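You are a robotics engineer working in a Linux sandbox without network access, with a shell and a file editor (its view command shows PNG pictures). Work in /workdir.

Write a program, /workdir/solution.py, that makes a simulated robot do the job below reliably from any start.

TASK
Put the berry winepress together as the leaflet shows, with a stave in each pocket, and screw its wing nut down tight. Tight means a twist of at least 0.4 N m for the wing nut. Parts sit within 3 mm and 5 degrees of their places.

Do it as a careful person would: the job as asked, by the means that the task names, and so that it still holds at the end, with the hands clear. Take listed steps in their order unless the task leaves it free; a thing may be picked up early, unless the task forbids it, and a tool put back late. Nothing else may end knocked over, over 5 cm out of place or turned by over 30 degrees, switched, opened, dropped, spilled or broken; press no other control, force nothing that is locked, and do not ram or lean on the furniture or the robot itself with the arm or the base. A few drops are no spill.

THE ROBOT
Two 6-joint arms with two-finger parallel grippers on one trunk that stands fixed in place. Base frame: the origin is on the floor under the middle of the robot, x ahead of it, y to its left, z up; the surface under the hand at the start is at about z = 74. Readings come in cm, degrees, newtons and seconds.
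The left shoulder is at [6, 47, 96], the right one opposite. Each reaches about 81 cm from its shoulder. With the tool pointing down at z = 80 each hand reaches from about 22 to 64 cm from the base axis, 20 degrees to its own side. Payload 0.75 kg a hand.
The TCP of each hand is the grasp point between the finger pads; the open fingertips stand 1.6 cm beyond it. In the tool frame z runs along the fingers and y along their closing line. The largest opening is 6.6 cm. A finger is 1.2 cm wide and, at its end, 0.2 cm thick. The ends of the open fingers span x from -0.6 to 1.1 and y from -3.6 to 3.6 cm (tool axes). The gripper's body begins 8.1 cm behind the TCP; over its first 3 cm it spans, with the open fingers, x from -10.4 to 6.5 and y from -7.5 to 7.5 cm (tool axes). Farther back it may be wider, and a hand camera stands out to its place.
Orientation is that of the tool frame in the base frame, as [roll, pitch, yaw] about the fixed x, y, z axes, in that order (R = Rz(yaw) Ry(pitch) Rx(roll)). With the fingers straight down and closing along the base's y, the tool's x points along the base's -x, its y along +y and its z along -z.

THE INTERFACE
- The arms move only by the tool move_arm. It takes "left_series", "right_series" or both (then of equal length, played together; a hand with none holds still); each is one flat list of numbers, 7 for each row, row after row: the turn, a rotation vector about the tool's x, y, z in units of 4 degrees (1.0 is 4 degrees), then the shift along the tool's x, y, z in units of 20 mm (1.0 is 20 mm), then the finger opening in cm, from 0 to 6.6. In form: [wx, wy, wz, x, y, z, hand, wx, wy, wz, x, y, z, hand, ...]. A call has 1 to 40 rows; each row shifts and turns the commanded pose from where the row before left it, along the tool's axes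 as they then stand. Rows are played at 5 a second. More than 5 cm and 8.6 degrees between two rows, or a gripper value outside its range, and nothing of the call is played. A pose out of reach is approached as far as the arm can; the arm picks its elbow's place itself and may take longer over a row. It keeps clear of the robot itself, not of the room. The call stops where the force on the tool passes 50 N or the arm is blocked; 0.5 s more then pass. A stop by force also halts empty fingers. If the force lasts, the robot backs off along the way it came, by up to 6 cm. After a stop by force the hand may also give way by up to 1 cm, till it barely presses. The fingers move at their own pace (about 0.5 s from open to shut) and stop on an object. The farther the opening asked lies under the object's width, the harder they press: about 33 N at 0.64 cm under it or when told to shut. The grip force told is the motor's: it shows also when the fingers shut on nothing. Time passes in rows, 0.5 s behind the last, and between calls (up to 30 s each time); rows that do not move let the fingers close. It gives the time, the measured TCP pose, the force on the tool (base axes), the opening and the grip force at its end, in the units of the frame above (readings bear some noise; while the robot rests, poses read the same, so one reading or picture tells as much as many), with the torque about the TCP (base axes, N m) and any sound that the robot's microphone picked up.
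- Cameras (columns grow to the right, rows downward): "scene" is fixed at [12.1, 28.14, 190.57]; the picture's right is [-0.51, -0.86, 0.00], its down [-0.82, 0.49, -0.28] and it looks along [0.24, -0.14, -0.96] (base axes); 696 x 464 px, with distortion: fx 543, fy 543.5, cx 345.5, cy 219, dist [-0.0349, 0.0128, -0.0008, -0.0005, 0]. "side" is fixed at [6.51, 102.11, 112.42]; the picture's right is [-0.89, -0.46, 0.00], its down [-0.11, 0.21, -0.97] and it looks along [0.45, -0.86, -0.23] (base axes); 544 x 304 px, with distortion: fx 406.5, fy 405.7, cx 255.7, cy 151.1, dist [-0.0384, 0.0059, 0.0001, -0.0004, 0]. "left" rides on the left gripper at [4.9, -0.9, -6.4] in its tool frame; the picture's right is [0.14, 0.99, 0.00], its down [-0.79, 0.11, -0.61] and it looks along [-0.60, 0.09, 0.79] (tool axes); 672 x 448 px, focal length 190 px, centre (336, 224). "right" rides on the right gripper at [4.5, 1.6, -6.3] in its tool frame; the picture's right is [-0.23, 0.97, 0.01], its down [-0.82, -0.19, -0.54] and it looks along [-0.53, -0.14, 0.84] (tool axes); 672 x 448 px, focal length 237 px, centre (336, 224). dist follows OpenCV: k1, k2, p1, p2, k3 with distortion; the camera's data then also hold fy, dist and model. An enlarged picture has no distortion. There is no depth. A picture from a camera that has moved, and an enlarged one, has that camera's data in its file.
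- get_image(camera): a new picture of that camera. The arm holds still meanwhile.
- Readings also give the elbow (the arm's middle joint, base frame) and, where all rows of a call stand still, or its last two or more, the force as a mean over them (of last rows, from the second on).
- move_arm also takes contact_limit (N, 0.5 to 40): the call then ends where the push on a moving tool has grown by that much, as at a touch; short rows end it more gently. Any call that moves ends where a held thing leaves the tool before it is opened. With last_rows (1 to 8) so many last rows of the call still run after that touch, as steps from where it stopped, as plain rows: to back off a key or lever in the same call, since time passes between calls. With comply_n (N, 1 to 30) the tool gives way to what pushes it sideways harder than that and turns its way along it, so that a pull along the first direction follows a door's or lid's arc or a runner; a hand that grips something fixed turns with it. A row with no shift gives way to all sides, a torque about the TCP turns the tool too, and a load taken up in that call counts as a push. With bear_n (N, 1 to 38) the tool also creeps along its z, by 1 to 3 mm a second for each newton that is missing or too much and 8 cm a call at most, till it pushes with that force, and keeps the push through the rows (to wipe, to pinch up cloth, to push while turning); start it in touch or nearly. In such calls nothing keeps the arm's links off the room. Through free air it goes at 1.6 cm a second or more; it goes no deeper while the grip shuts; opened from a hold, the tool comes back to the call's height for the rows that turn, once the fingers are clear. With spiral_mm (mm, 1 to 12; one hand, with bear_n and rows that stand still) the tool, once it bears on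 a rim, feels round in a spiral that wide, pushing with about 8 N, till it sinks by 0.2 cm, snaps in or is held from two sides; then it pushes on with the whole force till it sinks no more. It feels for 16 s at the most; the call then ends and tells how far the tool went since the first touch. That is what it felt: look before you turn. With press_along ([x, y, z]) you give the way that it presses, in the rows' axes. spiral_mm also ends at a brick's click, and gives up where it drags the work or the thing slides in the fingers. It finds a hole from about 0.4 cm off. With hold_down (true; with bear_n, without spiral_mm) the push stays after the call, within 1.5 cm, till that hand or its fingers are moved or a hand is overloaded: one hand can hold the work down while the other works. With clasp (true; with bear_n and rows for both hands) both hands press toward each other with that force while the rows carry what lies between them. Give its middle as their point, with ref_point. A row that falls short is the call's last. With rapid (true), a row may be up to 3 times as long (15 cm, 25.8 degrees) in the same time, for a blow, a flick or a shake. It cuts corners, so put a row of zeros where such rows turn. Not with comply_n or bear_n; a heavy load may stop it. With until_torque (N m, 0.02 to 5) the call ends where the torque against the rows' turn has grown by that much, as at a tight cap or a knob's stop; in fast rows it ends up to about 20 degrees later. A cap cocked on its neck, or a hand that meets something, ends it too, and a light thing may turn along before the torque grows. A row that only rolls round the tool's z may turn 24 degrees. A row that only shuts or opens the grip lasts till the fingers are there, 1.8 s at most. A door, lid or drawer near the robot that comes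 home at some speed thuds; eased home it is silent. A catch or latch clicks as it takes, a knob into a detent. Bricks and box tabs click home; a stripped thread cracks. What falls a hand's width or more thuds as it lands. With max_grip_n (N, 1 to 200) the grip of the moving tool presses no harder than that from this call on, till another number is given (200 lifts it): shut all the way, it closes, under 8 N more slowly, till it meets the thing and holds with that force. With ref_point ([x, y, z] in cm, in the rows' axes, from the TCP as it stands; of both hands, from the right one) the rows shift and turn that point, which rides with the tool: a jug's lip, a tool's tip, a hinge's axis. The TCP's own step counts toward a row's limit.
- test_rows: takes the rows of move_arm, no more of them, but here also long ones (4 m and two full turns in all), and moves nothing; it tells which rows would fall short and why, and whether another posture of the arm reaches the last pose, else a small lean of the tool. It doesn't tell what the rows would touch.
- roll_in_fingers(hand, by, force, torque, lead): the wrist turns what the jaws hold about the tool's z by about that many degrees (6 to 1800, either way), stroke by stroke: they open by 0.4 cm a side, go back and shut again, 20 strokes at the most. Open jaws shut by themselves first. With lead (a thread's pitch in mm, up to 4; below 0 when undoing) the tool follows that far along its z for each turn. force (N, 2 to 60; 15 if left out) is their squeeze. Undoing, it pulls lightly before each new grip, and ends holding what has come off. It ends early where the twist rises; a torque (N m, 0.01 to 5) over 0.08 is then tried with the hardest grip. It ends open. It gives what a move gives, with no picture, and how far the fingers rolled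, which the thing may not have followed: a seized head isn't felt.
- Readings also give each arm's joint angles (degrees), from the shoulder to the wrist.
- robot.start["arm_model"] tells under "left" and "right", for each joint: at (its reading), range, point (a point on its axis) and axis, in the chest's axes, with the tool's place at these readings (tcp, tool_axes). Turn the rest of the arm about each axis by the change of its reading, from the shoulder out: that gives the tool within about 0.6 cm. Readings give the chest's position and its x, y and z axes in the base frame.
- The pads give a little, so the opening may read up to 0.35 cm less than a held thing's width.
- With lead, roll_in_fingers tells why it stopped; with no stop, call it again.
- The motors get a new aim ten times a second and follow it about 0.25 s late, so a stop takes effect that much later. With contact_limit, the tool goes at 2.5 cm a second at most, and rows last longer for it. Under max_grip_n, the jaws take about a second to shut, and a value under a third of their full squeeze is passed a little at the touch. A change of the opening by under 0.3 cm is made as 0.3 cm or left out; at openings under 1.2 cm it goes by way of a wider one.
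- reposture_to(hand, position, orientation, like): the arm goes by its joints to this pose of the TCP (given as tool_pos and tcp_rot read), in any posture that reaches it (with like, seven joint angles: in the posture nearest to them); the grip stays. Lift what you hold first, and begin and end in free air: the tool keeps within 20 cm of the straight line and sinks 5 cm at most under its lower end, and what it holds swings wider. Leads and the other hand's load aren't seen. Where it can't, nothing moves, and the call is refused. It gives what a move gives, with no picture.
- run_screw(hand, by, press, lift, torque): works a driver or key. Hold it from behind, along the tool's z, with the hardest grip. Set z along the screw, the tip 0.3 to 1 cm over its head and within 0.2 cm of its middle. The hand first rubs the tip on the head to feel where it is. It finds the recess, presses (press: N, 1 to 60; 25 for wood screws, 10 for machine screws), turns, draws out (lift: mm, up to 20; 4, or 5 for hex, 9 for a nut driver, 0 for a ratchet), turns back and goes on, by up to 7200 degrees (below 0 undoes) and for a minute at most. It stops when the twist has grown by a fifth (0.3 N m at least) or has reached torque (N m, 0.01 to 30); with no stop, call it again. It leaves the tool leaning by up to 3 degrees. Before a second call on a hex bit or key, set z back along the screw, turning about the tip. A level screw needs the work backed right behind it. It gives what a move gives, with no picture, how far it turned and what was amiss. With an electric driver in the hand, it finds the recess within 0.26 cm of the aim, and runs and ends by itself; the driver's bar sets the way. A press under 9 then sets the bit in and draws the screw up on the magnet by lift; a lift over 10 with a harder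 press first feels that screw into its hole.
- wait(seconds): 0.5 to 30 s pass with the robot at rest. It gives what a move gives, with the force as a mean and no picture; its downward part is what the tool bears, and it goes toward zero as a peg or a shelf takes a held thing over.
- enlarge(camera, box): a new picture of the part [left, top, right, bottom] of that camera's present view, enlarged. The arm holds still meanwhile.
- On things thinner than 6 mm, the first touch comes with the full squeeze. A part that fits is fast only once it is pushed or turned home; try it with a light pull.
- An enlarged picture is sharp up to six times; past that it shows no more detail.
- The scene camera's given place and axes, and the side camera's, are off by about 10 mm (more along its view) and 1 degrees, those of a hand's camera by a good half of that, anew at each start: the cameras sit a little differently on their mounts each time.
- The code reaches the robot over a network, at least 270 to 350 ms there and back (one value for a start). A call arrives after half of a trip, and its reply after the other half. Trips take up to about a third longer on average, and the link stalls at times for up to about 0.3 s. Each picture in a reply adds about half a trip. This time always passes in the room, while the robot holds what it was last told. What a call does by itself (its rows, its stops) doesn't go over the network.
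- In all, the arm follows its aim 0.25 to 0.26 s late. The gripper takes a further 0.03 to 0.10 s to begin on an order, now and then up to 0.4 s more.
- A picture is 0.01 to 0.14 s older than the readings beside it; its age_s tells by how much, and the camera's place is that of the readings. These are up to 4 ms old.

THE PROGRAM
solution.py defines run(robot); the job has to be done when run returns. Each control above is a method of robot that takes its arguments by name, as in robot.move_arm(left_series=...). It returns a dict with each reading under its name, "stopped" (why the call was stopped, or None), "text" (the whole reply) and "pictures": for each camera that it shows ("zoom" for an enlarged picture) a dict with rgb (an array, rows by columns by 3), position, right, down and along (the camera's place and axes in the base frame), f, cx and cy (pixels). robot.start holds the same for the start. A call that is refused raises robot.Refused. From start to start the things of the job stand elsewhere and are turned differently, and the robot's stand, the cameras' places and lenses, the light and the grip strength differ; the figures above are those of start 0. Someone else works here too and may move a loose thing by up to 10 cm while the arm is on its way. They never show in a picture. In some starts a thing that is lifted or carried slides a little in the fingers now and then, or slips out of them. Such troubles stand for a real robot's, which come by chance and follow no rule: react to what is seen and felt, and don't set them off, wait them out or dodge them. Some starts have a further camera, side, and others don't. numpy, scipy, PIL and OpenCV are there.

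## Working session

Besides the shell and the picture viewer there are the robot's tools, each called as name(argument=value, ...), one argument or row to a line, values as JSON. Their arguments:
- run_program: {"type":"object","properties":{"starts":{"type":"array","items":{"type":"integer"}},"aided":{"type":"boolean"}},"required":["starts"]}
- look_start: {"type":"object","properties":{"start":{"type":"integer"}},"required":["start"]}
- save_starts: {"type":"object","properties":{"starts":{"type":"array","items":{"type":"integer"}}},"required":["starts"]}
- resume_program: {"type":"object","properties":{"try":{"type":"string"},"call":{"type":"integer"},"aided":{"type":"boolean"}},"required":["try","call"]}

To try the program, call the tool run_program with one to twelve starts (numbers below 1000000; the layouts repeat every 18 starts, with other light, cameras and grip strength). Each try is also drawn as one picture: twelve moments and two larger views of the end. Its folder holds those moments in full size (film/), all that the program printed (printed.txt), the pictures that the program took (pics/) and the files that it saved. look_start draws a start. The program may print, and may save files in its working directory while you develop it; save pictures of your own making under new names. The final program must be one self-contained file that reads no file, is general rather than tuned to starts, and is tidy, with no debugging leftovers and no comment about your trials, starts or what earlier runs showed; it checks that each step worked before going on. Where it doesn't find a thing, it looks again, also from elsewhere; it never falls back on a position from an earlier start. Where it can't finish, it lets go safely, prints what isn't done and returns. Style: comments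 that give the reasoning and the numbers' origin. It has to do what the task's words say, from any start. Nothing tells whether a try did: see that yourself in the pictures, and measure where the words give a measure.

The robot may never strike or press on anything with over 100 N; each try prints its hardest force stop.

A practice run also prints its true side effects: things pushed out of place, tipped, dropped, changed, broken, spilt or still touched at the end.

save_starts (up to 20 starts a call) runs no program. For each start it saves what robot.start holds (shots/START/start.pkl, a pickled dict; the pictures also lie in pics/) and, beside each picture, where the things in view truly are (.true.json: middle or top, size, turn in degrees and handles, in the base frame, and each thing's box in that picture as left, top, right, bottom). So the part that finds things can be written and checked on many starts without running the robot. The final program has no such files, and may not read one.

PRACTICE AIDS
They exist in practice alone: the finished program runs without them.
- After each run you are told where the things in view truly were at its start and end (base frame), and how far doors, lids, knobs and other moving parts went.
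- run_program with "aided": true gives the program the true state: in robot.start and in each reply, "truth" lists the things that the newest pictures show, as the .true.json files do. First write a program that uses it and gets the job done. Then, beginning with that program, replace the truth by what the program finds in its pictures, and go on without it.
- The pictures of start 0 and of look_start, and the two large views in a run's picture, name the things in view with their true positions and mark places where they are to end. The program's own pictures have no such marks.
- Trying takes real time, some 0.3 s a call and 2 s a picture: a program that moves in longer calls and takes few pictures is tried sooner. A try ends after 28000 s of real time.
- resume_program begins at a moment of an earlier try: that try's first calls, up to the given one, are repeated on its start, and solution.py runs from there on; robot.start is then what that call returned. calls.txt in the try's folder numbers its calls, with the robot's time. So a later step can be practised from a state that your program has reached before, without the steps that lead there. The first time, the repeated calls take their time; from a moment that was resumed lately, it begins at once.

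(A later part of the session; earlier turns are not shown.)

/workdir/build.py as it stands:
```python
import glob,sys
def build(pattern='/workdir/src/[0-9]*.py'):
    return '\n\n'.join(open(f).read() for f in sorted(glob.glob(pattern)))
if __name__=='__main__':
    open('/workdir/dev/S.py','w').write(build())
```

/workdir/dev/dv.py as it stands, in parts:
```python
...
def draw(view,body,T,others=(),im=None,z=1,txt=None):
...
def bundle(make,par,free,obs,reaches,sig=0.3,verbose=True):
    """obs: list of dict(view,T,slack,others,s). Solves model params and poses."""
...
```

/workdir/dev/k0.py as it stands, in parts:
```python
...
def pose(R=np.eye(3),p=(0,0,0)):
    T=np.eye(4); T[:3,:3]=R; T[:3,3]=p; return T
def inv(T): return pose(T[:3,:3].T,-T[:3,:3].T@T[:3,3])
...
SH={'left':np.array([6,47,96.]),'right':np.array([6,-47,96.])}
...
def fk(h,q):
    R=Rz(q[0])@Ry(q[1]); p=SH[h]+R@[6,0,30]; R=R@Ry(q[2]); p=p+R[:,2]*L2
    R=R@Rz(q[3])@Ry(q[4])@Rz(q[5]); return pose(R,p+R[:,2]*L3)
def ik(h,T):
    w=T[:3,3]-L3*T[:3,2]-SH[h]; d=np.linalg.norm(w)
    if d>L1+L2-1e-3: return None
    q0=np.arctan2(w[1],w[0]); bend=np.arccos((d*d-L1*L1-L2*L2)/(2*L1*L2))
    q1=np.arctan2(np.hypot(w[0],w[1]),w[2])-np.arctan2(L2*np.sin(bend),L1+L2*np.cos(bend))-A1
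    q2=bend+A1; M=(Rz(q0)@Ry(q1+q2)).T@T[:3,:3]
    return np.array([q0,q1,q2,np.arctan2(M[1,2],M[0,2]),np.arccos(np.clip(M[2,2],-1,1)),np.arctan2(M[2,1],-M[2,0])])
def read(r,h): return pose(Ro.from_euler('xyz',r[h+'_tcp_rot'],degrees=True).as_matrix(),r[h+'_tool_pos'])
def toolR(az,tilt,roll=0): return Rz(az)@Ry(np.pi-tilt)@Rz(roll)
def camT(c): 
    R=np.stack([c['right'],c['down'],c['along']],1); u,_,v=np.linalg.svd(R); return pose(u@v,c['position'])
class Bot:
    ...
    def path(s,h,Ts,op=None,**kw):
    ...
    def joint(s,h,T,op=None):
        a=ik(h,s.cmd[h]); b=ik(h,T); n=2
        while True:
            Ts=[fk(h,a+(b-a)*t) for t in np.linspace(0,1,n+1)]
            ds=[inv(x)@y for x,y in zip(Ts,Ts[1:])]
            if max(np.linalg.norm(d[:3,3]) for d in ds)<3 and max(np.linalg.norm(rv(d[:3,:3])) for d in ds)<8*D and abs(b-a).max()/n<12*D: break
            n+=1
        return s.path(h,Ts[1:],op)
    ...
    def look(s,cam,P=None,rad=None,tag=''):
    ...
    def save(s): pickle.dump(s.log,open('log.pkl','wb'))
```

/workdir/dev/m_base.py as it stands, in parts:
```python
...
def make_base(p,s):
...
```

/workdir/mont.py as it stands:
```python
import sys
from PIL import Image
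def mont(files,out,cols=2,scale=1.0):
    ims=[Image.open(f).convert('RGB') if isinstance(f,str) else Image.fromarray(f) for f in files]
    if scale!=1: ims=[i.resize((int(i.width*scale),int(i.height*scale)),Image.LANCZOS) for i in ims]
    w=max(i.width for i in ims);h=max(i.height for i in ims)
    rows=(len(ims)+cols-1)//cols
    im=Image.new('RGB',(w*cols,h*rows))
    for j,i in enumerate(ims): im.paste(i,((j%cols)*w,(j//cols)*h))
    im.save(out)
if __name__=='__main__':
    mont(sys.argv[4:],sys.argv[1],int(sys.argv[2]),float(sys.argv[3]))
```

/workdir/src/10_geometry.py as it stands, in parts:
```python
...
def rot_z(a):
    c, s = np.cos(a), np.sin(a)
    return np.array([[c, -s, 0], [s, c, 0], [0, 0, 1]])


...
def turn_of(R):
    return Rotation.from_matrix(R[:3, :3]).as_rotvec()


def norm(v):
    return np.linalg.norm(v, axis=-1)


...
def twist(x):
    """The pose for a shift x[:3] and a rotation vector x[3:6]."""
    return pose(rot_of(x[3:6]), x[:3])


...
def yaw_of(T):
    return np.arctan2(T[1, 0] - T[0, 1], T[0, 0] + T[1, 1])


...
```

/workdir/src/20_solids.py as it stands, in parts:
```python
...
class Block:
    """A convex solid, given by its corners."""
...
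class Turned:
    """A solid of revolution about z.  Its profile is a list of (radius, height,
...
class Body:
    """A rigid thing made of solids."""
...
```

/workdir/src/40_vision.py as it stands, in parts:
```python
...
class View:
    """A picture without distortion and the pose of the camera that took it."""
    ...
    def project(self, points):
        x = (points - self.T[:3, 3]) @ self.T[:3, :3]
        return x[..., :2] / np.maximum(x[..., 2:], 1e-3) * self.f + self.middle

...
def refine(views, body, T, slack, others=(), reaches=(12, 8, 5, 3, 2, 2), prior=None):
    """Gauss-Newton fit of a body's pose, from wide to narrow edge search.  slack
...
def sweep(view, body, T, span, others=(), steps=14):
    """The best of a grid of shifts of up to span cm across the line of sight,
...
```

```bash
cd /workdir; cat > solution.py <<'E'
import sys; sys.path.insert(0,'/workdir/dev')
from k0 import *
G=np.array([[x,y,z] for x,y,z in [(0,3.6,1.6),(0,-3.6,1.6),(3,7.5,-8),(3,-7.5,-8),(-3,7.5,-8),(-3,-7.5,-8),(6.5,0,-6),(-11,2.5,-9),(-11,-2.5,-9),(-14,0,-12)]])
def run(robot):
    b=Bot(robot); tr=robot.start['truth']
    d=[t for t in tr if t['name']=='drain disc'][0]['centre']
    B=np.array({54:[53,-9,79.],64:[53,-4.5,78],32:[48,6,78],66:[56.5,-3.8,80]}[round(d[0])])
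    rng=np.random.default_rng(1)
    def go(h,T):
        A=b.cmd[h]
        def up(A):
            U=A.copy(); z=(G@A[:3,:3].T+A[:3,3])[:,2].min(); U[2,3]+=max(0,97-z)
            while ik(h,U) is None or ik(h,U)[2]<30*D: U[:2,3]+=.01*(SH[h][:2]-U[:2,3])
            return U
        b.joint(h,up(A)); b.joint(h,up(T)); b.joint(h,T)
    def sample(h,P,zlo,zhi,rad,zmin,flip):
        az0=np.arctan2(*(P-SH[h])[1::-1])
        for k in range(20000):
            R=toolR(az0+rng.uniform(-70,70)*D,rng.uniform(0,55)*D,rng.uniform(-170,170)*D if flip else rng.uniform(-30,30)*D)
            T=pose(R,[P[0]+rng.uniform(-rad,rad/3),P[1]+rng.uniform(-rad,rad),rng.uniform(zlo,zhi)]); q=ik(h,T)
            if q is None or q[2]<40*D or not 20*D<q[4]<105*D or abs(q[5])>165*D or abs(q[3])>100*D: continue
            g=G@R.T+T[:3,3]
            if g[:,2].min()<zmin or g[:,0].min()<24 or (zmin<92 and np.hypot(*(g-B)[:,:2].T).min()<8) or ((g[:,0]>62)&(g[:,1]>-12)).any(): continue
            C=T@b.mount[h]; x=(P-C[:3,3])@C[:3,:3]
            if x[2]<0 or abs(x[0]/x[2])>.6 or not -.7<x[1]/x[2]<-.15: continue
            return T
    try:
        for h,y in [('left',45),('right',-45)]: b.joint(h,pose(toolR(0,0),[35,y,105]))
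        b.look('scene',tag='all'); b.look('scene',B+[0,0,2],12,'base')
        for t in tr:
            if t['name']!='stave' or tr.index(t) in (2,7):
                for c in ['scene','side']:
                    try: b.look(c,t['centre'],10,t['name'])
                    except robot.Refused: pass
        for h,y in [('left',45),('right',-45)]:
            for op in [6.6,4,2,0,6.6]:
                b.path(h,[b.cmd[h]]*2,op); b.look(h,tag='fing'); b.look(h,read(b.last,h)[:3,3],max(op/2+1,2),'fing')
            for n in range(12):
                T=sample(h,B,97,103,17,95,n%2)
                if T is not None: go(h,T); b.look(h,B+[0,0,2],13,'base')
            for t in tr:
                if t['name']=='stave' and tr.index(t) not in (1,3,6,8): continue
                P=np.array(t['centre'])
                if (P[1]>0)!=(h=='left'): continue
                for n in range(4):
                    T=sample(h,P,87,91,12,85.5,n%2)
                    if T is not None: go(h,T); b.look(h,P,max(t['size'])/2+2,t['name'])
            go(h,pose(toolR(0,0),[35,y,105]))
        h='left'
        for roll in [0,45,90,135,-45,-90]:
            T=pose(toolR(-30*D,45*D,roll*D),[50,22,100]); b.joint(h,T,2.5); b.look('side',T[:3,3]-8*T[:3,2],13,'hand');b.look('scene',T[:3,3]-8*T[:3,2],13,'hand')
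    finally: b.save()
E
```

```text
(no output)
```

run_program(
  starts=[1,2,4,10],
  aided=true,
)

```text
start 1: the program ran to its end; ended at 491 s after 330 calls; force stops 0; side effects: none; picture: runs/006_start1/film.png
truly, at the start (base frame, cm): stave middle [37.8, 27.4, 78.8], turned 85.0 degrees; stave middle [37.5, 23.6, 78.8], turned 85.0 degrees; stave middle [37.2, 19.7, 78.8], turned -97.0 degrees; stave middle [36.8, 15.9, 78.8], turned 85.0 degrees; stave middle [36.5, 12.1, 78.8], turned 85.0 degrees; stave middle [44.5, -25.7, 78.8], turned 62.0 degrees; stave middle [42.7, -29.1, 78.8], turned 62.0 degrees; stave middle [40.9, -32.5, 78.8], turned 62.0 degrees; stave middle [39.2, -35.9, 78.8], turned 62.0 degrees; stave middle [37.4, -39.3, 78.8], turned -116.0 degrees; drain disc middle [54.4, 26.0, 75.1], turned 180.0 degrees; pressing plate middle [36.9, 3.3, 75.9], turned 47.0 degrees; spacer block middle [34.7, -52.1, 75.5], turned -76.0 degrees; thrust collar middle [54.0, -24.8, 74.8], turned -112.0 degrees; hoop middle [58.4, 7.2, 75.9], turned 90.0 degrees; wing nut middle [61.8, -48.5, 75.8], turned -71.0 degrees
truly, at the end (base frame, cm): stave middle [37.8, 27.4, 78.8], turned 85.0 degrees; stave middle [37.5, 23.6, 78.8], turned 85.0 degrees; stave middle [37.2, 19.7, 78.8], turned -97.0 degrees; stave middle [36.8, 15.9, 78.8], turned 85.0 degrees; stave middle [36.5, 12.1, 78.8], turned 85.0 degrees; stave middle [44.5, -25.7, 78.8], turned 62.0 degrees; stave middle [42.7, -29.1, 78.8], turned 62.0 degrees; stave middle [40.9, -32.5, 78.8], turned 62.0 degrees; stave middle [39.2, -35.9, 78.8], turned 62.0 degrees; stave middle [37.4, -39.3, 78.8], turned -116.0 degrees; drain disc middle [54.4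, 26.0, 75.1], turned 180.0 degrees; pressing plate middle [36.9, 3.3, 75.9], turned 47.0 degrees; spacer block middle [34.7, -52.1, 75.5], turned -76.0 degrees; thrust collar middle [54.0, -24.8, 74.8], turned -112.0 degrees; hoop middle [58.4, 7.2, 75.9], turned 90.0 degrees; wing nut middle [61.8, -48.5, 75.8], turned -71.0 degrees

start 2: the program ran to its end; ended at 511 s after 330 calls; force stops 0; side effects: none; picture: runs/006_start2/film.png
truly, at the start (base frame, cm): stave middle [45.8, 37.9, 78.2], turned -98.0 degrees; stave middle [45.1, 34.0, 78.2], turned 81.0 degrees; stave middle [44.5, 30.1, 78.2], turned 81.0 degrees; stave middle [43.9, 26.1, 78.2], turned 81.0 degrees; stave middle [43.3, 22.2, 78.2], turned 81.0 degrees; stave middle [42.7, -22.7, 78.2], turned 68.0 degrees; stave middle [41.2, -26.4, 78.2], turned 68.0 degrees; stave middle [39.7, -30.1, 78.2], turned 68.0 degrees; stave middle [38.2, -33.8, 78.2], turned -115.0 degrees; stave middle [36.7, -37.5, 78.2], turned 68.0 degrees; drain disc middle [64.4, 45.5, 74.3], turned 25.0 degrees; pressing plate middle [52.8, -23.8, 75.2], turned 138.0 degrees; spacer block middle [28.4, -32.5, 74.7], turned -117.0 degrees; thrust collar middle [59.4, -35.5, 74.0], turned -16.0 degrees; hoop middle [58.2, 15.0, 75.2], turned -157.0 degrees; wing nut middle [35.8, -6.6, 75.1], turned 80.0 degrees
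truly, at the end (base frame, cm): stave middle [45.8, 37.9, 78.2], turned -98.0 degrees; stave middle [45.1, 34.0, 78.2], turned 81.0 degrees; stave middle [44.5, 30.1, 78.2], turned 81.0 degrees; stave middle [43.9, 26.1, 78.2], turned 81.0 degrees; stave middle [43.3, 22.2, 78.2], turned 81.0 degrees; stave middle [42.7, -22.7, 78.2], turned 68.0 degrees; stave middle [41.2, -26.4, 78.2], turned 68.0 degrees; stave middle [39.7, -30.1, 78.2], turned 68.0 degrees; stave middle [38.2, -33.8, 78.2], turned -115.0 degrees; stave middle [36.7, -37.5, 78.2], turned 68.0 degrees; drain disc middle [64.4, 45.5, 74.3], turned 25.0 degrees; pressing plate middle [52.8, -23.8, 75.2], turned 138.0 degrees; spacer block middle [28.4, -32.5, 74.7], turned -117.0 degrees; thrust collar middle [59.4, -35.5, 74.0], turned -16.0 degrees; hoop middle [58.2, 15.0, 75.2], turned -157.0 degrees; wing nut middle [35.8, -6.6, 75.1], turned 80.0 degrees

start 4: the program ran to its end; ended at 496 s after 330 calls; force stops 0; side effects: none; picture: runs/006_start4/film.png
truly, at the start (base frame, cm): stave middle [30.1, 42.7, 78.1], turned 103.0 degrees; stave middle [31.0, 38.9, 78.1], turned 103.0 degrees; stave middle [31.9, 35.0, 78.1], turned 103.0 degrees; stave middle [32.9, 31.1, 78.1], turned 103.0 degrees; stave middle [33.8, 27.3, 78.1], turned 103.0 degrees; stave middle [36.9, -13.7, 78.1], turned 91.0 degrees; stave middle [36.9, -17.6, 78.1], turned 90.0 degrees; stave middle [36.9, -21.6, 78.1], turned 90.0 degrees; stave middle [36.9, -25.6, 78.1], turned 90.0 degrees; stave middle [36.9, -29.5, 78.1], turned 90.0 degrees; drain disc middle [31.9, 9.2, 74.3], turned -63.0 degrees; pressing plate middle [64.3, -16.2, 75.2], turned -30.0 degrees; spacer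 block middle [65.5, -40.2, 74.7], turned 15.0 degrees; thrust collar middle [46.1, -19.0, 74.0], turned 34.0 degrees; hoop middle [50.4, 32.4, 75.2], turned -151.0 degrees; wing nut middle [60.8, -30.1, 75.1], turned 105.0 degrees
truly, at the end (base frame, cm): stave middle [30.1, 42.7, 78.1], turned 103.0 degrees; stave middle [31.0, 38.9, 78.1], turned 103.0 degrees; stave middle [31.9, 35.0, 78.1], turned 103.0 degrees; stave middle [32.9, 31.1, 78.1], turned 103.0 degrees; stave middle [33.8, 27.3, 78.1], turned 103.0 degrees; stave middle [36.9, -13.7, 78.1], turned 91.0 degrees; stave middle [36.9, -17.6, 78.1], turned 90.0 degrees; stave middle [36.9, -21.6, 78.1], turned 90.0 degrees; stave middle [36.9, -25.6, 78.1], turned 90.0 degrees; stave middle [36.9, -29.5, 78.1], turned 90.0 degrees; drain disc middle [31.9, 9.2, 74.3], turned -63.0 degrees; pressing plate middle [64.3, -16.2, 75.2], turned -30.0 degrees; spacer block middle [65.5, -40.2, 74.7], turned 15.0 degrees; thrust collar middle [46.1, -19.0, 74.0], turned 34.0 degrees; hoop middle [50.4, 32.4, 75.2], turned -151.0 degrees; wing nut middle [60.8, -30.1, 75.1], turned 105.0 degrees

start 10: the program ran to its end; ended at 523 s after 330 calls; force stops 0; side effects: none; picture: runs/006_start10/film.png
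truly, at the start (base frame, cm): stave middle [37.7, 29.5, 79.5], turned 84.0 degrees; stave middle [37.3, 25.7, 79.5], turned 84.0 degrees; stave middle [37.0, 21.9, 79.5], turned 84.0 degrees; stave middle [36.6, 18.1, 79.5], turned 84.0 degrees; stave middle [36.2, 14.3, 79.5], turned 84.0 degrees; stave middle [37.0, -11.9, 79.5], turned 77.0 degrees; stave middle [36.1, -15.6, 79.5], turned 77.0 degrees; stave middle [35.3, -19.3, 79.5], turned 77.0 degrees; stave middle [34.4, -23.0, 79.5], turned 77.0 degrees; stave middle [33.6, -26.7, 79.5], turned 77.0 degrees; drain disc middle [66.0, -15.6, 75.8], turned -133.0 degrees; pressing plate middle [38.3, -1.5, 76.7], turned -6.0 degrees; spacer block middle [57.7, 33.5, 76.2], turned 100.0 degrees; thrust collar middle [59.6, -32.5, 75.5], turned 14.0 degrees; hoop middle [54.4, 15.1, 76.7], turned 150.0 degrees; wing nut middle [39.2, -42.5, 76.6], turned -179.0 degrees
truly, at the end (base frame, cm): stave middle [37.7, 29.5, 79.5], turned 84.0 degrees; stave middle [37.3, 25.7, 79.5], turned 84.0 degrees; stave middle [37.0, 21.9, 79.5], turned 84.0 degrees; stave middle [36.6, 18.1, 79.5], turned 84.0 degrees; stave middle [36.2, 14.3, 79.5], turned 84.0 degrees; stave middle [37.0, -11.9, 79.5], turned 77.0 degrees; stave middle [36.1, -15.6, 79.5], turned 77.0 degrees; stave middle [35.3, -19.3, 79.5], turned 77.0 degrees; stave middle [34.4, -23.0, 79.5], turned 77.0 degrees; stave middle [33.6, -26.7, 79.5], turned 77.0 degrees; drain disc middle [66.0, -15.6, 75.8], turned -133.0 degrees; pressing plate middle [38.3, -1.5, 76.7], turned -6.0 degrees; spacer block middle [57.7, 33.5, 76.2], turned 100.0 degrees; thrust collar middle [59.6, -32.5, 75.5], turned 14.0 degrees; hoop middle [54.4, 15.1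, 76.7], turned 150.0 degrees; wing nut middle [39.2, -42.5, 76.6], turned -179.0 degrees
```

```bash
cd /workdir/dev; cat > m_cal.py <<'E'
from m_base import *
import k0
par,_=pickle.load(open('/tmp/baseT2.pkl','rb'))
par={k:v*1.0114 for k,v in par.items()}
INFO={1:(.959,[53,-9,74.2]),2:(1.0,[53,-4.5,73.4]),4:(.99,[48,6,73.4]),10:(.95,[56.5,-3.8,75.])}
def campose(a,h,q,M):
    S=pose(p=k0.SH[h]); return S@twist(a[12:18]*[20,20,20,1,1,1])@inv(S)@k0.fk(h,q+a[:6])@twist(a[6:12]*[20,20,20,1,1,1])@M
if __name__=='__main__':
  for st,(s,B) in INFO.items():
    L=pickle.load(open(f'/workdir/runs/006_start{st}/log.pkl','rb'))
    P=[e for e in L if e['kind']=='pic']
    body=make_base(par,s)
    e=P[1]; v=View(e['pic'],camT(e['pic']))
    w,T=max((sweep(v,body,pose(rot_z(a*DEG),B),4.) for a in range(-24,25,6)),key=lambda x:x[0])
    f=refine([v],body,T,[1,1,1,.01,.01,.1]); T0=pose(rot_z(yaw_of(f.T)),B); O=[]
    for e in P:
        if e['cam'] in k0.SH:
            h=e['cam']; e['Tr']=k0.read(e['r'],h); e['q']=k0.ik(h,e['Tr']); e['M']=inv(e['Tr'])@camT(e['pic'])
            if e['tag']=='base':
                v=View(e['pic'],camT(e['pic'])); w,T=sweep(v,body,T0,4.5)
                f=refine([v],body,T,[1,1,1,.07,.07,.08],reaches=(16,12,8,8,5,5,3,2,2)); e['CB']=inv(v.T)@f.T; e['sc']=f.score; O.append(e)
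    print('start',st,np.array([o['sc'] for o in O]))
    O=[o for o in O if o['sc']>.5]
    def model(x,o):
        a=x[5:].reshape(2,-1)[int(o['cam']=='right')]
        CB=o['CB'].copy(); CB[:3,3]*=x[4]; Bm=campose(a,o['cam'],o['q'],o['M'])@CB
        return np.r_[Bm[:3,3]+Bm[:3,2]*6-x[:3]-[0,0,6],turn_of(Bm[:3,:3]@rot_z(-x[3]))/DEG]
    pri=np.tile(np.r_[.01,.02,.02,.04,.04,.05,[.03]*3,[.01]*3,[.01]*3,[.005]*3],2)
    r=least_squares(lambda x:np.r_[np.concatenate([model(x,o)/[.02,.02,.02,.06,.06,.06] for o in O]),x[5:]/pri],np.r_[B,yaw_of(T0),1,np.zeros(36)])
    E=np.array([model(r.x,o) for o in O]); print('  rms',np.sqrt((E**2).mean(0)),r.x[:3],'yaw %.1f scale %.4f'%(r.x[3]/DEG,r.x[4]))
    for a in r.x[5:].reshape(2,-1): print('   off',a[:6]/DEG,'mount',a[6:9]*20,a[9:12]/DEG,'base',a[12:15]*20,a[15:]/DEG)
    for e in P:
        e['C']=campose(r.x[5:].reshape(2,-1)[int(e['cam']=='right')],e['cam'],e['q'],e['M']) if e['cam'] in k0.SH else camT(e['pic'])
        if e['cam'] in k0.SH: e['Mt']=twist(r.x[5:].reshape(2,-1)[int(e['cam']=='right')][6:12]*[20,20,20,1,1,1])@e['M']
    pickle.dump((r.x,P),open(f'/tmp/cal{st}.pkl','wb'))
    if st==2:
        g=lambda im:(255*(im/255.)**.6).astype(np.uint8)
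        mont([g(e['pic']['rgb']) for e in P if e['tag']=='hand'][::2],'/tmp/a.png',3,1)
        F=[g(e['pic']['rgb']) for e in P if e['tag']=='fing']
        mont([F[i] for i in (0,4,5,6,7,13)],'/tmp/b.png',3,.8)
E
time python3 m_cal.py
```

```text
start 1 [0.76 0.82 0.77 0.78 0.8  0.84 0.81 0.77 0.82 0.84 0.82 0.82 0.85 0.85 0.82 0.78 0.85 0.72 0.81 0.81 0.83 0.69 0.83 0.79]
  rms [0.01 0.01 0.01 0.02 0.02 0.02] [53.14 -9.13 74.4 ] yaw -7.7 scale 1.0002
   off [ 0.32 -0.29 -0.2  -0.53  0.42  1.58] mount [ 0.35 -0.71 -0.19] [ 0.14 -0.58  0.06] base [ 0.03  0.03 -0.02] [-0.15  0.32  0.08]
   off [ 0.02 -0.41 -0.06  0.46 -0.96  3.73] mount [-0.01  0.83  0.61] [-0.22 -0.35  0.15] base [-0.03 -0.03  0.02] [0.07 0.34 0.01]
start 2 [0.79 0.8  0.81 0.82 0.81 0.83 0.83 0.81 0.82 0.81 0.81 0.73 0.77 0.82 0.82 0.81 0.83 0.85 0.8  0.83 0.85 0.81 0.86 0.85]
  rms [0.01 0.02 0.02 0.02 0.02 0.03] [53.12 -3.97 73.57] yaw -11.3 scale 0.9984
   off [ 0.46 -0.39  0.24 -1.97  1.21 -0.96] mount [-0.95  0.11  0.9 ] [ 0.65  0.38 -0.04] base [ 0.11 -0.1  -0.02] [-0.19  0.25  0.11]
   off [ 1.03 -0.11  0.13 -4.33  1.41 -0.5 ] mount [0.02 0.11 0.26] [-0.13  0.05 -0.02] base [-0.11  0.1   0.02] [-0.31  0.01  0.26]
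start 4 [0.81 0.79 0.79 0.77 0.78 0.82 0.81 0.77 0.82 0.8  0.81 0.84 0.79 0.78 0.77 0.82 0.84 0.78 0.8  0.83 0.81 0.73 0.78 0.75]
  rms [0.01 0.01 0.01 0.03 0.03 0.02] [50.58  5.61 73.5 ] yaw 11.7 scale 1.0030
   off [ 0.47 -0.28 -0.05 -2.72 -0.27 -2.22] mount [ 0.75 -0.01 -0.54] [-0.12  0.13 -0.09] base [-0.01  0.18  0.01] [-0.07  0.32  0.12]
   off [-0.62  0.36  0.31  1.63  0.64 -0.31] mount [ 0.04  0.49 -0.45] [-0.82  0.17 -0.01] base [ 0.01 -0.18 -0.01] [ 0.08 -0.49 -0.16]
start 10 [0.81 0.85 0.81 0.82 0.83 0.82 0.8  0.83 0.85 0.82 0.83 0.77 0.81 0.8  0.82 0.82 0.68 0.79 0.82 0.86 0.8  0.81 0.81 0.81]
  rms [0.01 0.01 0.01 0.02 0.02 0.02] [55.05 -1.81 75.11] yaw -7.8 scale 1.0004
   off [ 0.29  0.12 -0.27 -0.49  1.75 -2.53] mount [-0.1   0.39 -0.1 ] [ 0.25  0.2  -0.1 ] base [ 0.01  0.07 -0.04] [ 0.08 -0.03  0.07]
   off [-0.17  0.15  0.01  1.29  0.52  0.53] mount [-0.23  0.25  0.1 ] [-0.15  0.5   0.02] base [-0.01 -0.07  0.04] [ 0.14 -0.16 -0.04]
real	0m17.278s
user	0m18.605s
sys	0m0.606s
```

View /tmp/a.png

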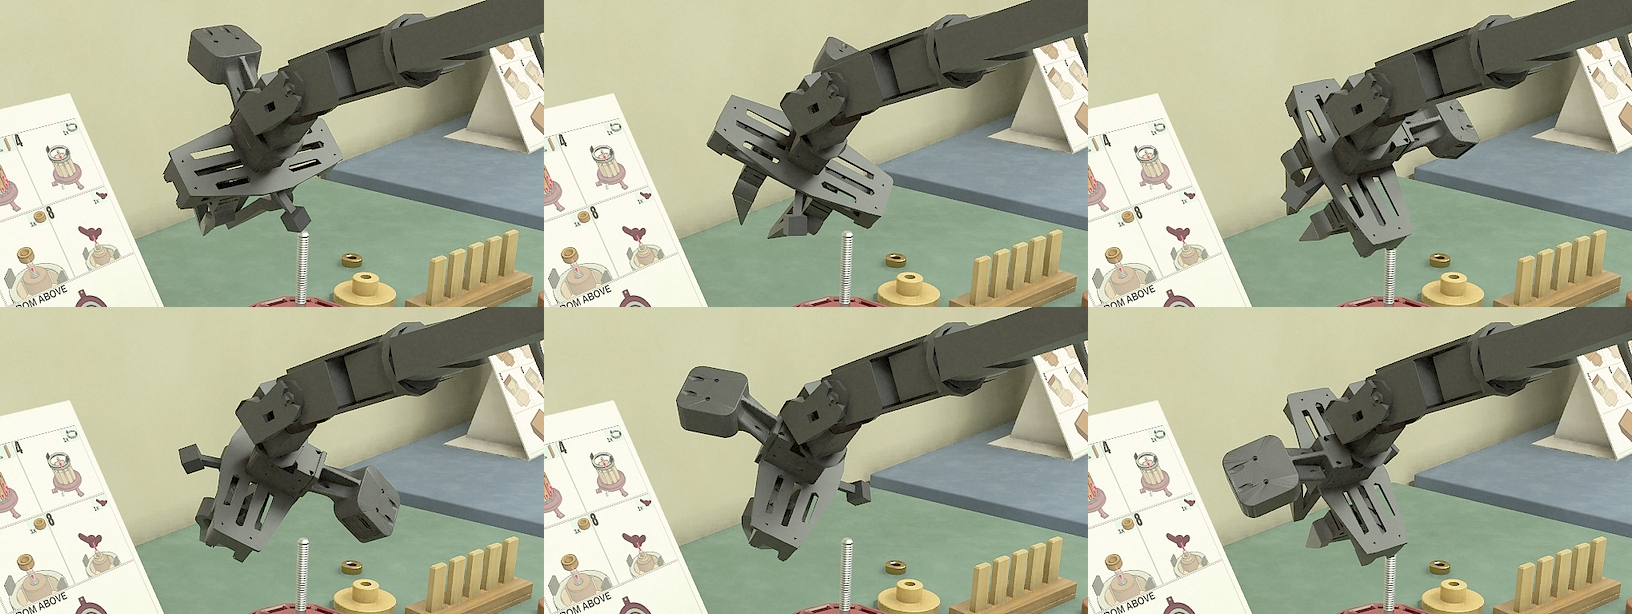

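View /tmp/b.png

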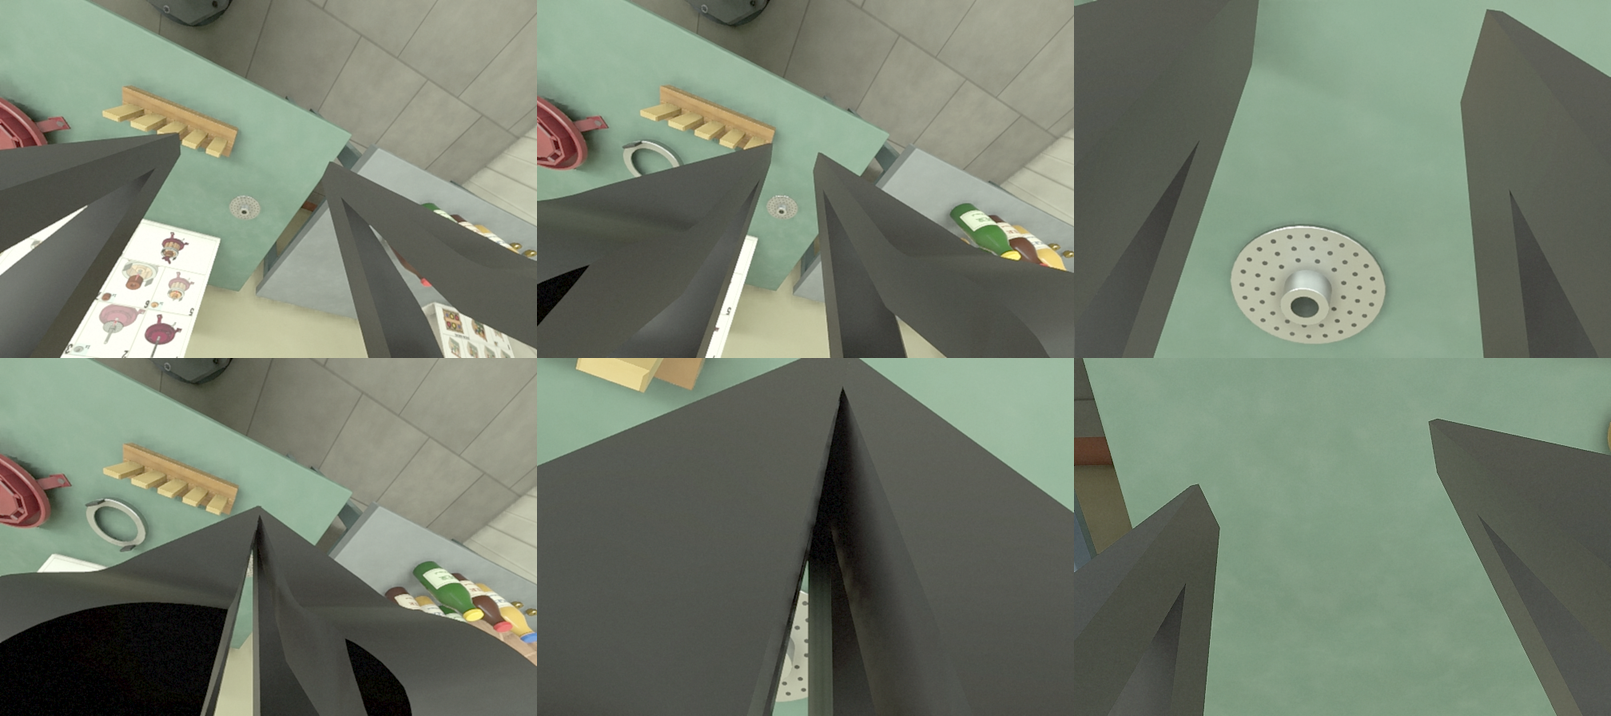

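```bash
cd /workdir/dev; cat > /tmp/a.py <<'E'
import sys; sys.path.insert(0,'/workdir/dev')
from dv import *
g=lambda im:(255*(im/255.)**.7).astype(np.uint8)
out=[]
for st,tag,idx in [(2,'wing nut',[0,1,2]),(4,'wing nut',[0,2]),(1,'wing nut',[0]),(4,'hoop',[0,2]),(2,'thrust collar',[0]),(4,'spacer block',[1]),(10,'pressing plate',[1]),(10,'stave',[0])]:
    x,P=pickle.load(open(f'/tmp/cal{st}.pkl','rb'))
    Q=[e for e in P if e['tag']==tag and e['cam'] in('left','right')]
    out+=[g(Q[i]['pic']['rgb'][20:428,110:562]) for i in idx]
mont(out,'/tmp/a.png',4,1)
E
python3 /tmp/a.py
```

```text
(no output)
```

View /tmp/a.png

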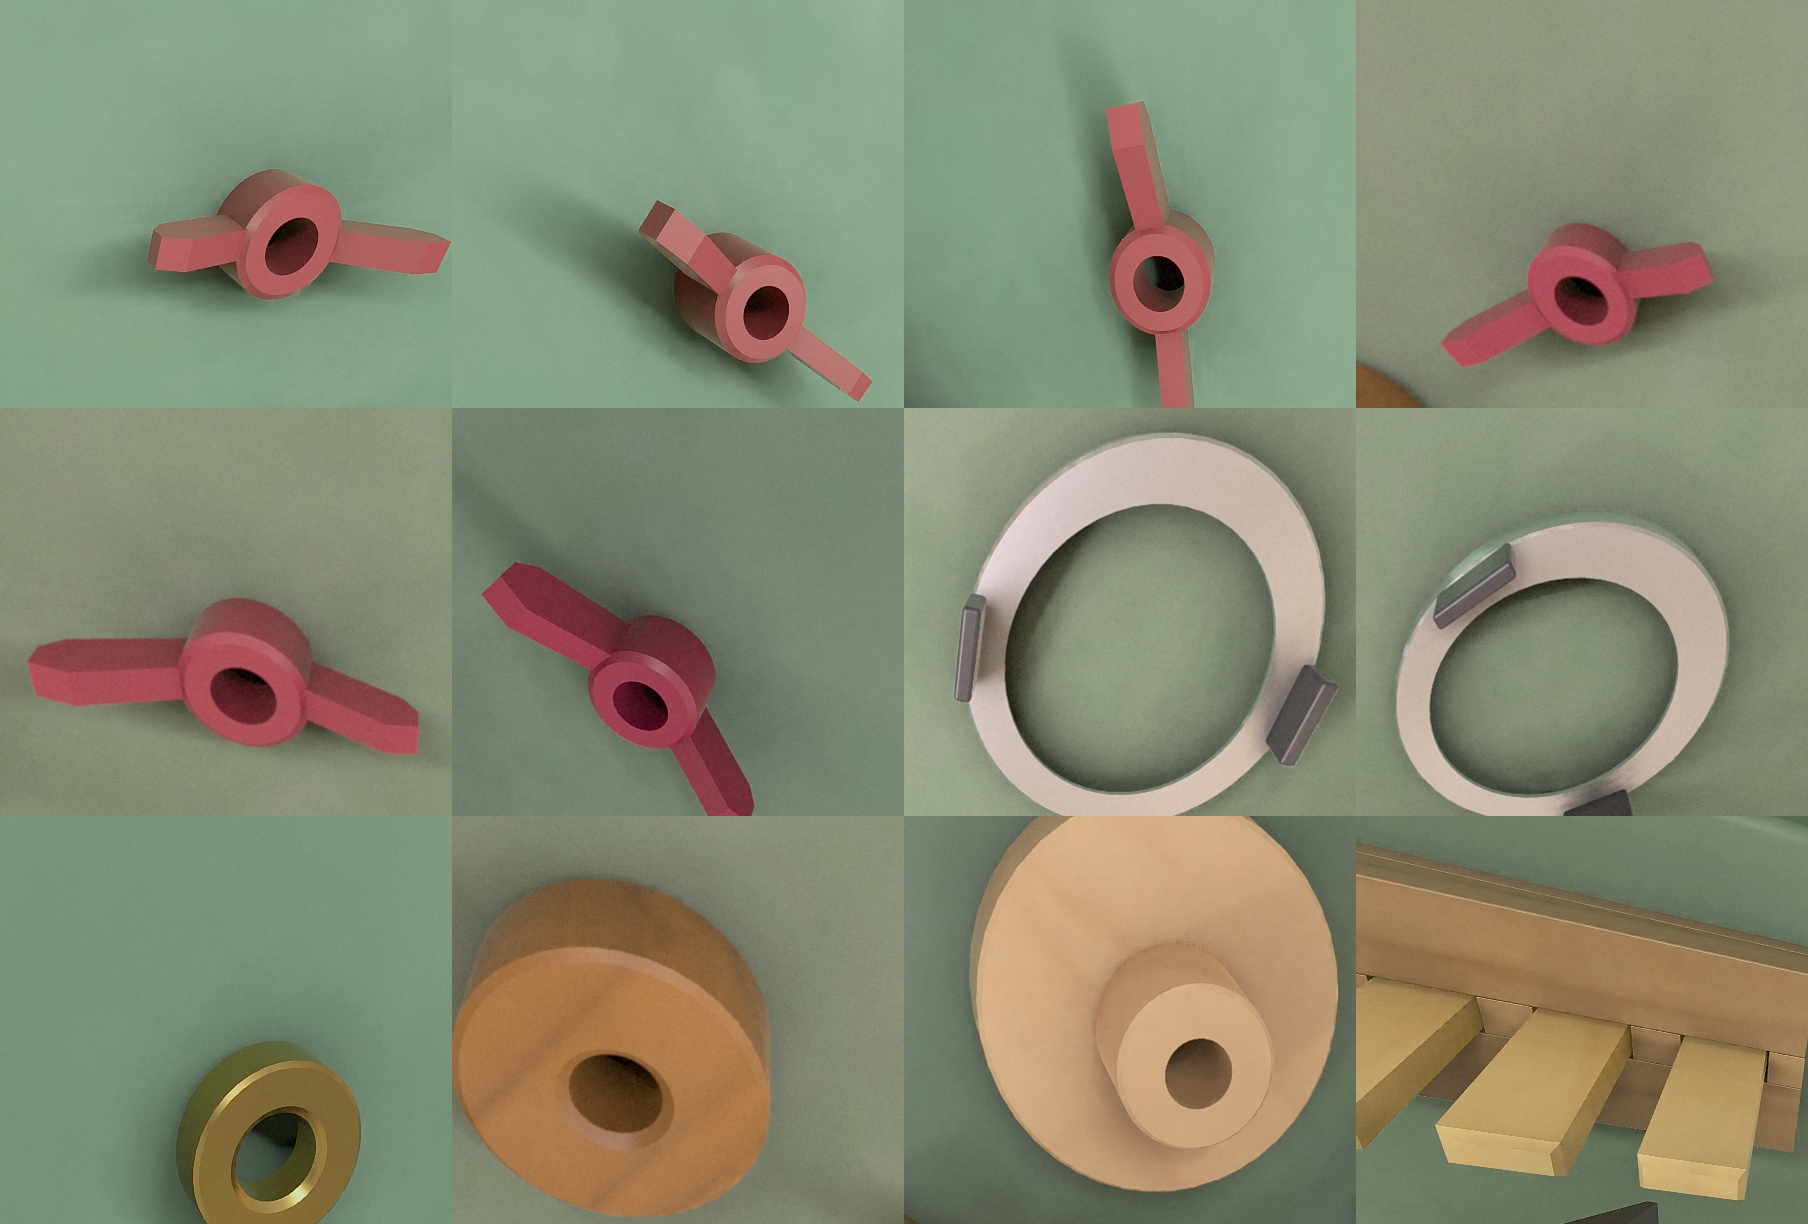

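```bash
cd /workdir/dev; cat > m_parts.py <<'E'
from dv import *
import k0
PALE=(200,150,85); BROWN=(150,90,50); BRASS=(130,105,35); BLACK=(45,43,42); GREY=(150,145,140); SIDE=(120,140,125)
def dk(c): return tuple(.6*np.array(c))
def Tn(pr,s): return Turned([(r*s,z*s,c) for r,z,c in pr])
def disc(p,s): return Body(Tn([(p['r'],0,dk(SIDE)),(p['r'],p['H'],GREY),(p['Rh'],p['H'],GREY),(p['Rh'],p['t'],GREY),(p['R'],p['t'],GREY),(p['R'],0,GREY),(p['r'],0,GREY)],s))
def plate(p,s): c=p['c'];return Body(Tn([(p['r'],0,dk(PALE)),(p['r'],p['H'],PALE),(p['Rh']-c,p['H'],PALE),(p['Rh'],p['H']-c,PALE),(p['Rh'],p['t'],PALE),(p['R']-c,p['t'],PALE),(p['R'],p['t']-c,PALE),(p['R'],p['b'],PALE),(p['R']-p['b'],0,PALE),(p['r'],0,PALE)],s))
def ring(C):
    def f(p,s): c=p['c'];d=p['d'];return Body(Tn([(p['r'],d,dk(C)),(p['r'],p['H']-d,C),(p['r']+d,p['H'],C),(p['R']-c,p['H'],C),(p['R'],p['H']-c,C),(p['R'],c,C),(p['R']-c,0,C),(p['r']+d,0,C),(p['r'],d,C)],s))
    return f
def hoop(p,s):
    so=[Tn([(p['r'],p['H']-p['t'],SIDE),(p['r'],p['H'],GREY),(p['R']-p['c'],p['H'],GREY),(p['R'],p['H']-p['c'],SIDE),(p['R'],0,SIDE),(5.7,0,dk(GREEN)),(5.7,p['H']-p['t'],SIDE),(p['r'],p['H']-p['t'],SIDE)],s)]
    for e in(-1,1): so.append(Block(s*np.array([(x,e*y,z) for x in(-p['w'],p['w']) for y in(p['y0'],p['y1']) for z in(p['H'],p['L'])]),BLACK))
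    return Body(*so)
def nut(p,s):
    c=p['c'];so=[Tn([(p['r'],0,dk(RED)),(p['r'],p['H'],RED),(p['R']-c,p['H'],RED),(p['R'],p['H']-c,RED),(p['R'],p['b'],RED),(p['R']-p['b'],0,RED),(p['r'],0,RED)],s)]
    for e in(-1,1): so.append(Block(s*np.array([(e*x,y,z) for x,z in[(1.3,p['z0']),(1.3,p['z1']),(p['x2'],p['z2']),(p['x3'],p['z3']),(p['x3'],p['z4']),(p['x5'],p['z5'])] for y in(-p['w'],p['w'])]),RED))
    return Body(*so)
def stave(p,s): return Body(Block(s*np.array([(a*x,b*y,z) for x,y,z in[(p['w']-p['c'],p['t']-p['c'],0),(p['w'],p['t'],p['cz']),(p['w'],p['t'],p['L']-p['cz']),(p['w']-p['c'],p['t']-p['c'],p['L'])] for a in(-1,1) for b in(-1,1)]),PALE))
def rack(p,s): return Body(Block(s*np.array([(a*p['l'],b*p['w'],z) for z in(0,p['H']) for a in(-1,1) for b in(-1,1)]),BROWN))
M={'drain disc':(disc,dict(r=.76,H=1.8,Rh=1.3,t=.25,R=4.2)),'pressing plate':(plate,dict(r=.76,H=3.6,Rh=1.8,t=1.2,R=4.3,c=.1,b=.1)),
'spacer block':(ring(BROWN),dict(r=.76,H=2.6,R=2.6,c=.1,d=.2)),'thrust collar':(ring(BRASS),dict(r=.76,H=1.2,R=1.6,c=.1,d=.15)),
'hoop':(hoop,dict(r=4.7,H=1.6,t=.4,R=6.15,c=.08,w=1.5,y0=5.7,y1=6.15,L=3.6)),'wing nut':(nut,dict(r=.7,H=2.3,R=1.5,c=.2,b=.1,z0=1.0,z1=2.1,x2=3.6,z2=3.4,x3=4.2,z3=3.1,z4=2.4,x5=3.7,z5=1.9,w=.4)),
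'stave':(stave,dict(w=1.2,t=.45,c=.15,cz=.3,L=8.))}
SC={1:.959,2:1.,4:.99,10:.95}; Z={1:74.2,2:73.4,4:73.4,10:74.97}
if __name__=='__main__':
  data={st:pickle.load(open(f'/tmp/cal{st}.pkl','rb')) for st in SC}; ims=[]; out={}
  for name,(mk,par) in M.items():
    obs=[]
    for st,(x,P) in data.items():
        s=SC[st]*x[4]; tr=P[0]['truth']; body=mk(par,s)
        Q=[e for e in P if e['tag']==name and e['cam'] in k0.SH]
        for g in range(0,len(Q),4):
            vs=[View(e['pic'],e['C']) for e in Q[g:g+4]]
            t=min((t for t in tr if t['name']==name),key=lambda t:sum(norm(v.project(np.array(t['centre']))-v.size/2) for v in vs))
            T=pose(rot_z(t['yaw']*DEG),[*t['centre'][:2],t['foot_top_z'][0]-Z[st]+x[2]]); oth=[]
            if name=='stave':
                oth=[(body,T@pose(p=[k*4*s,0,0])) for k in(-1,1)]+[(rack(dict(l=10,w=3,H=2.4),s),T@pose(p=[0,0,-.8*s]))]
            fs=[refine(vs,body,T@pose(rot_z(a)),[.3,.3,.05,.002,.002,.05] if name!='stave' else [.3,.3,.03,.03,.03,.05],oth,reaches=(24,16,12,8,5,5)) for a in ([0,np.pi/2] if name=='hoop' else [0])]
            f=max(fs,key=lambda f:f.score)
            if name in('hoop','thrust collar'): print('  ',st,f.T[:3,3]-T[:3,3],'%.1f'%((yaw_of(f.T)-yaw_of(T))/DEG),end='')
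            obs+=[dict(view=v,T=f.T,slack=[.004,.004,.0005,.0003,.0003,.002],s=s,others=oth) for v in vs]
    print(name); bundle(mk,par,list(par),obs,[12,10,8,6,5,4,3,3,3,2,2],sig=.05)
    out[name]=par
    for o in (obs[4],obs[10]): ims.append(draw(o['view'],mk(par,o['s']),o['T'],o['others'])[20:428,110:562])
  mont(ims,'/tmp/a.png',5,.9); pickle.dump(out,open('/tmp/parts.pkl','wb'))
E
time python3 m_parts.py
```

```text
drain disc
r=0.754(1) H=1.773(2) Rh=1.297(1) t=0.247(2) R=4.184(0) score 0.769
pressing plate
r=0.766(1) H=3.412(2) Rh=1.839(2) t=1.115(1) R=4.297(0) c=-0.000(0) b=0.007(2) score 0.810
spacer block
r=0.771(0) H=2.594(5) R=2.594(0) c=0.148(4) d=0.195(5) score 0.859
   1 [ 0.28  0.12 -0.05] 0.0   2 [-0.08 -0.05 -0.  ] -0.0   4 [-0.17 -0.21 -0.11] 0.0   10 [-0.29  0.2  -0.11] -0.0thrust collar
r=0.763(1) H=1.144(6) R=1.596(0) c=0.050(4) d=0.116(5) score 0.471
   1 [ 0.13  0.18 -0.12] 89.5   2 [-0.44 -0.29 -0.11] 89.4   4 [ 0.03 -0.22 -0.13] 88.0   10 [-0.37  0.19 -0.21] -270.2hoop
r=4.632(1) H=1.587(2) t=0.253(3) R=6.146(1) c=0.096(1) w=1.353(2) y0=5.546(2) y1=6.052(2) L=3.575(3) score 0.725
wing nut
r=0.745(1) H=2.313(3) R=1.497(1) c=0.210(4) b=-0.000(3) z0=0.421(13) z1=2.115(8) x2=3.400(14) z2=3.309(7) x3=4.197(2) z3=3.105(6) z4=2.310(11) x5=3.774(19) z5=1.710(17) w=0.404(1) score 0.890
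stave
w=1.199(1) t=0.451(1) c=0.143(1) cz=0.255(3) L=7.920(2) score 0.365
real	0m15.038s
user	0m13.413s
sys	0m1.619s
```

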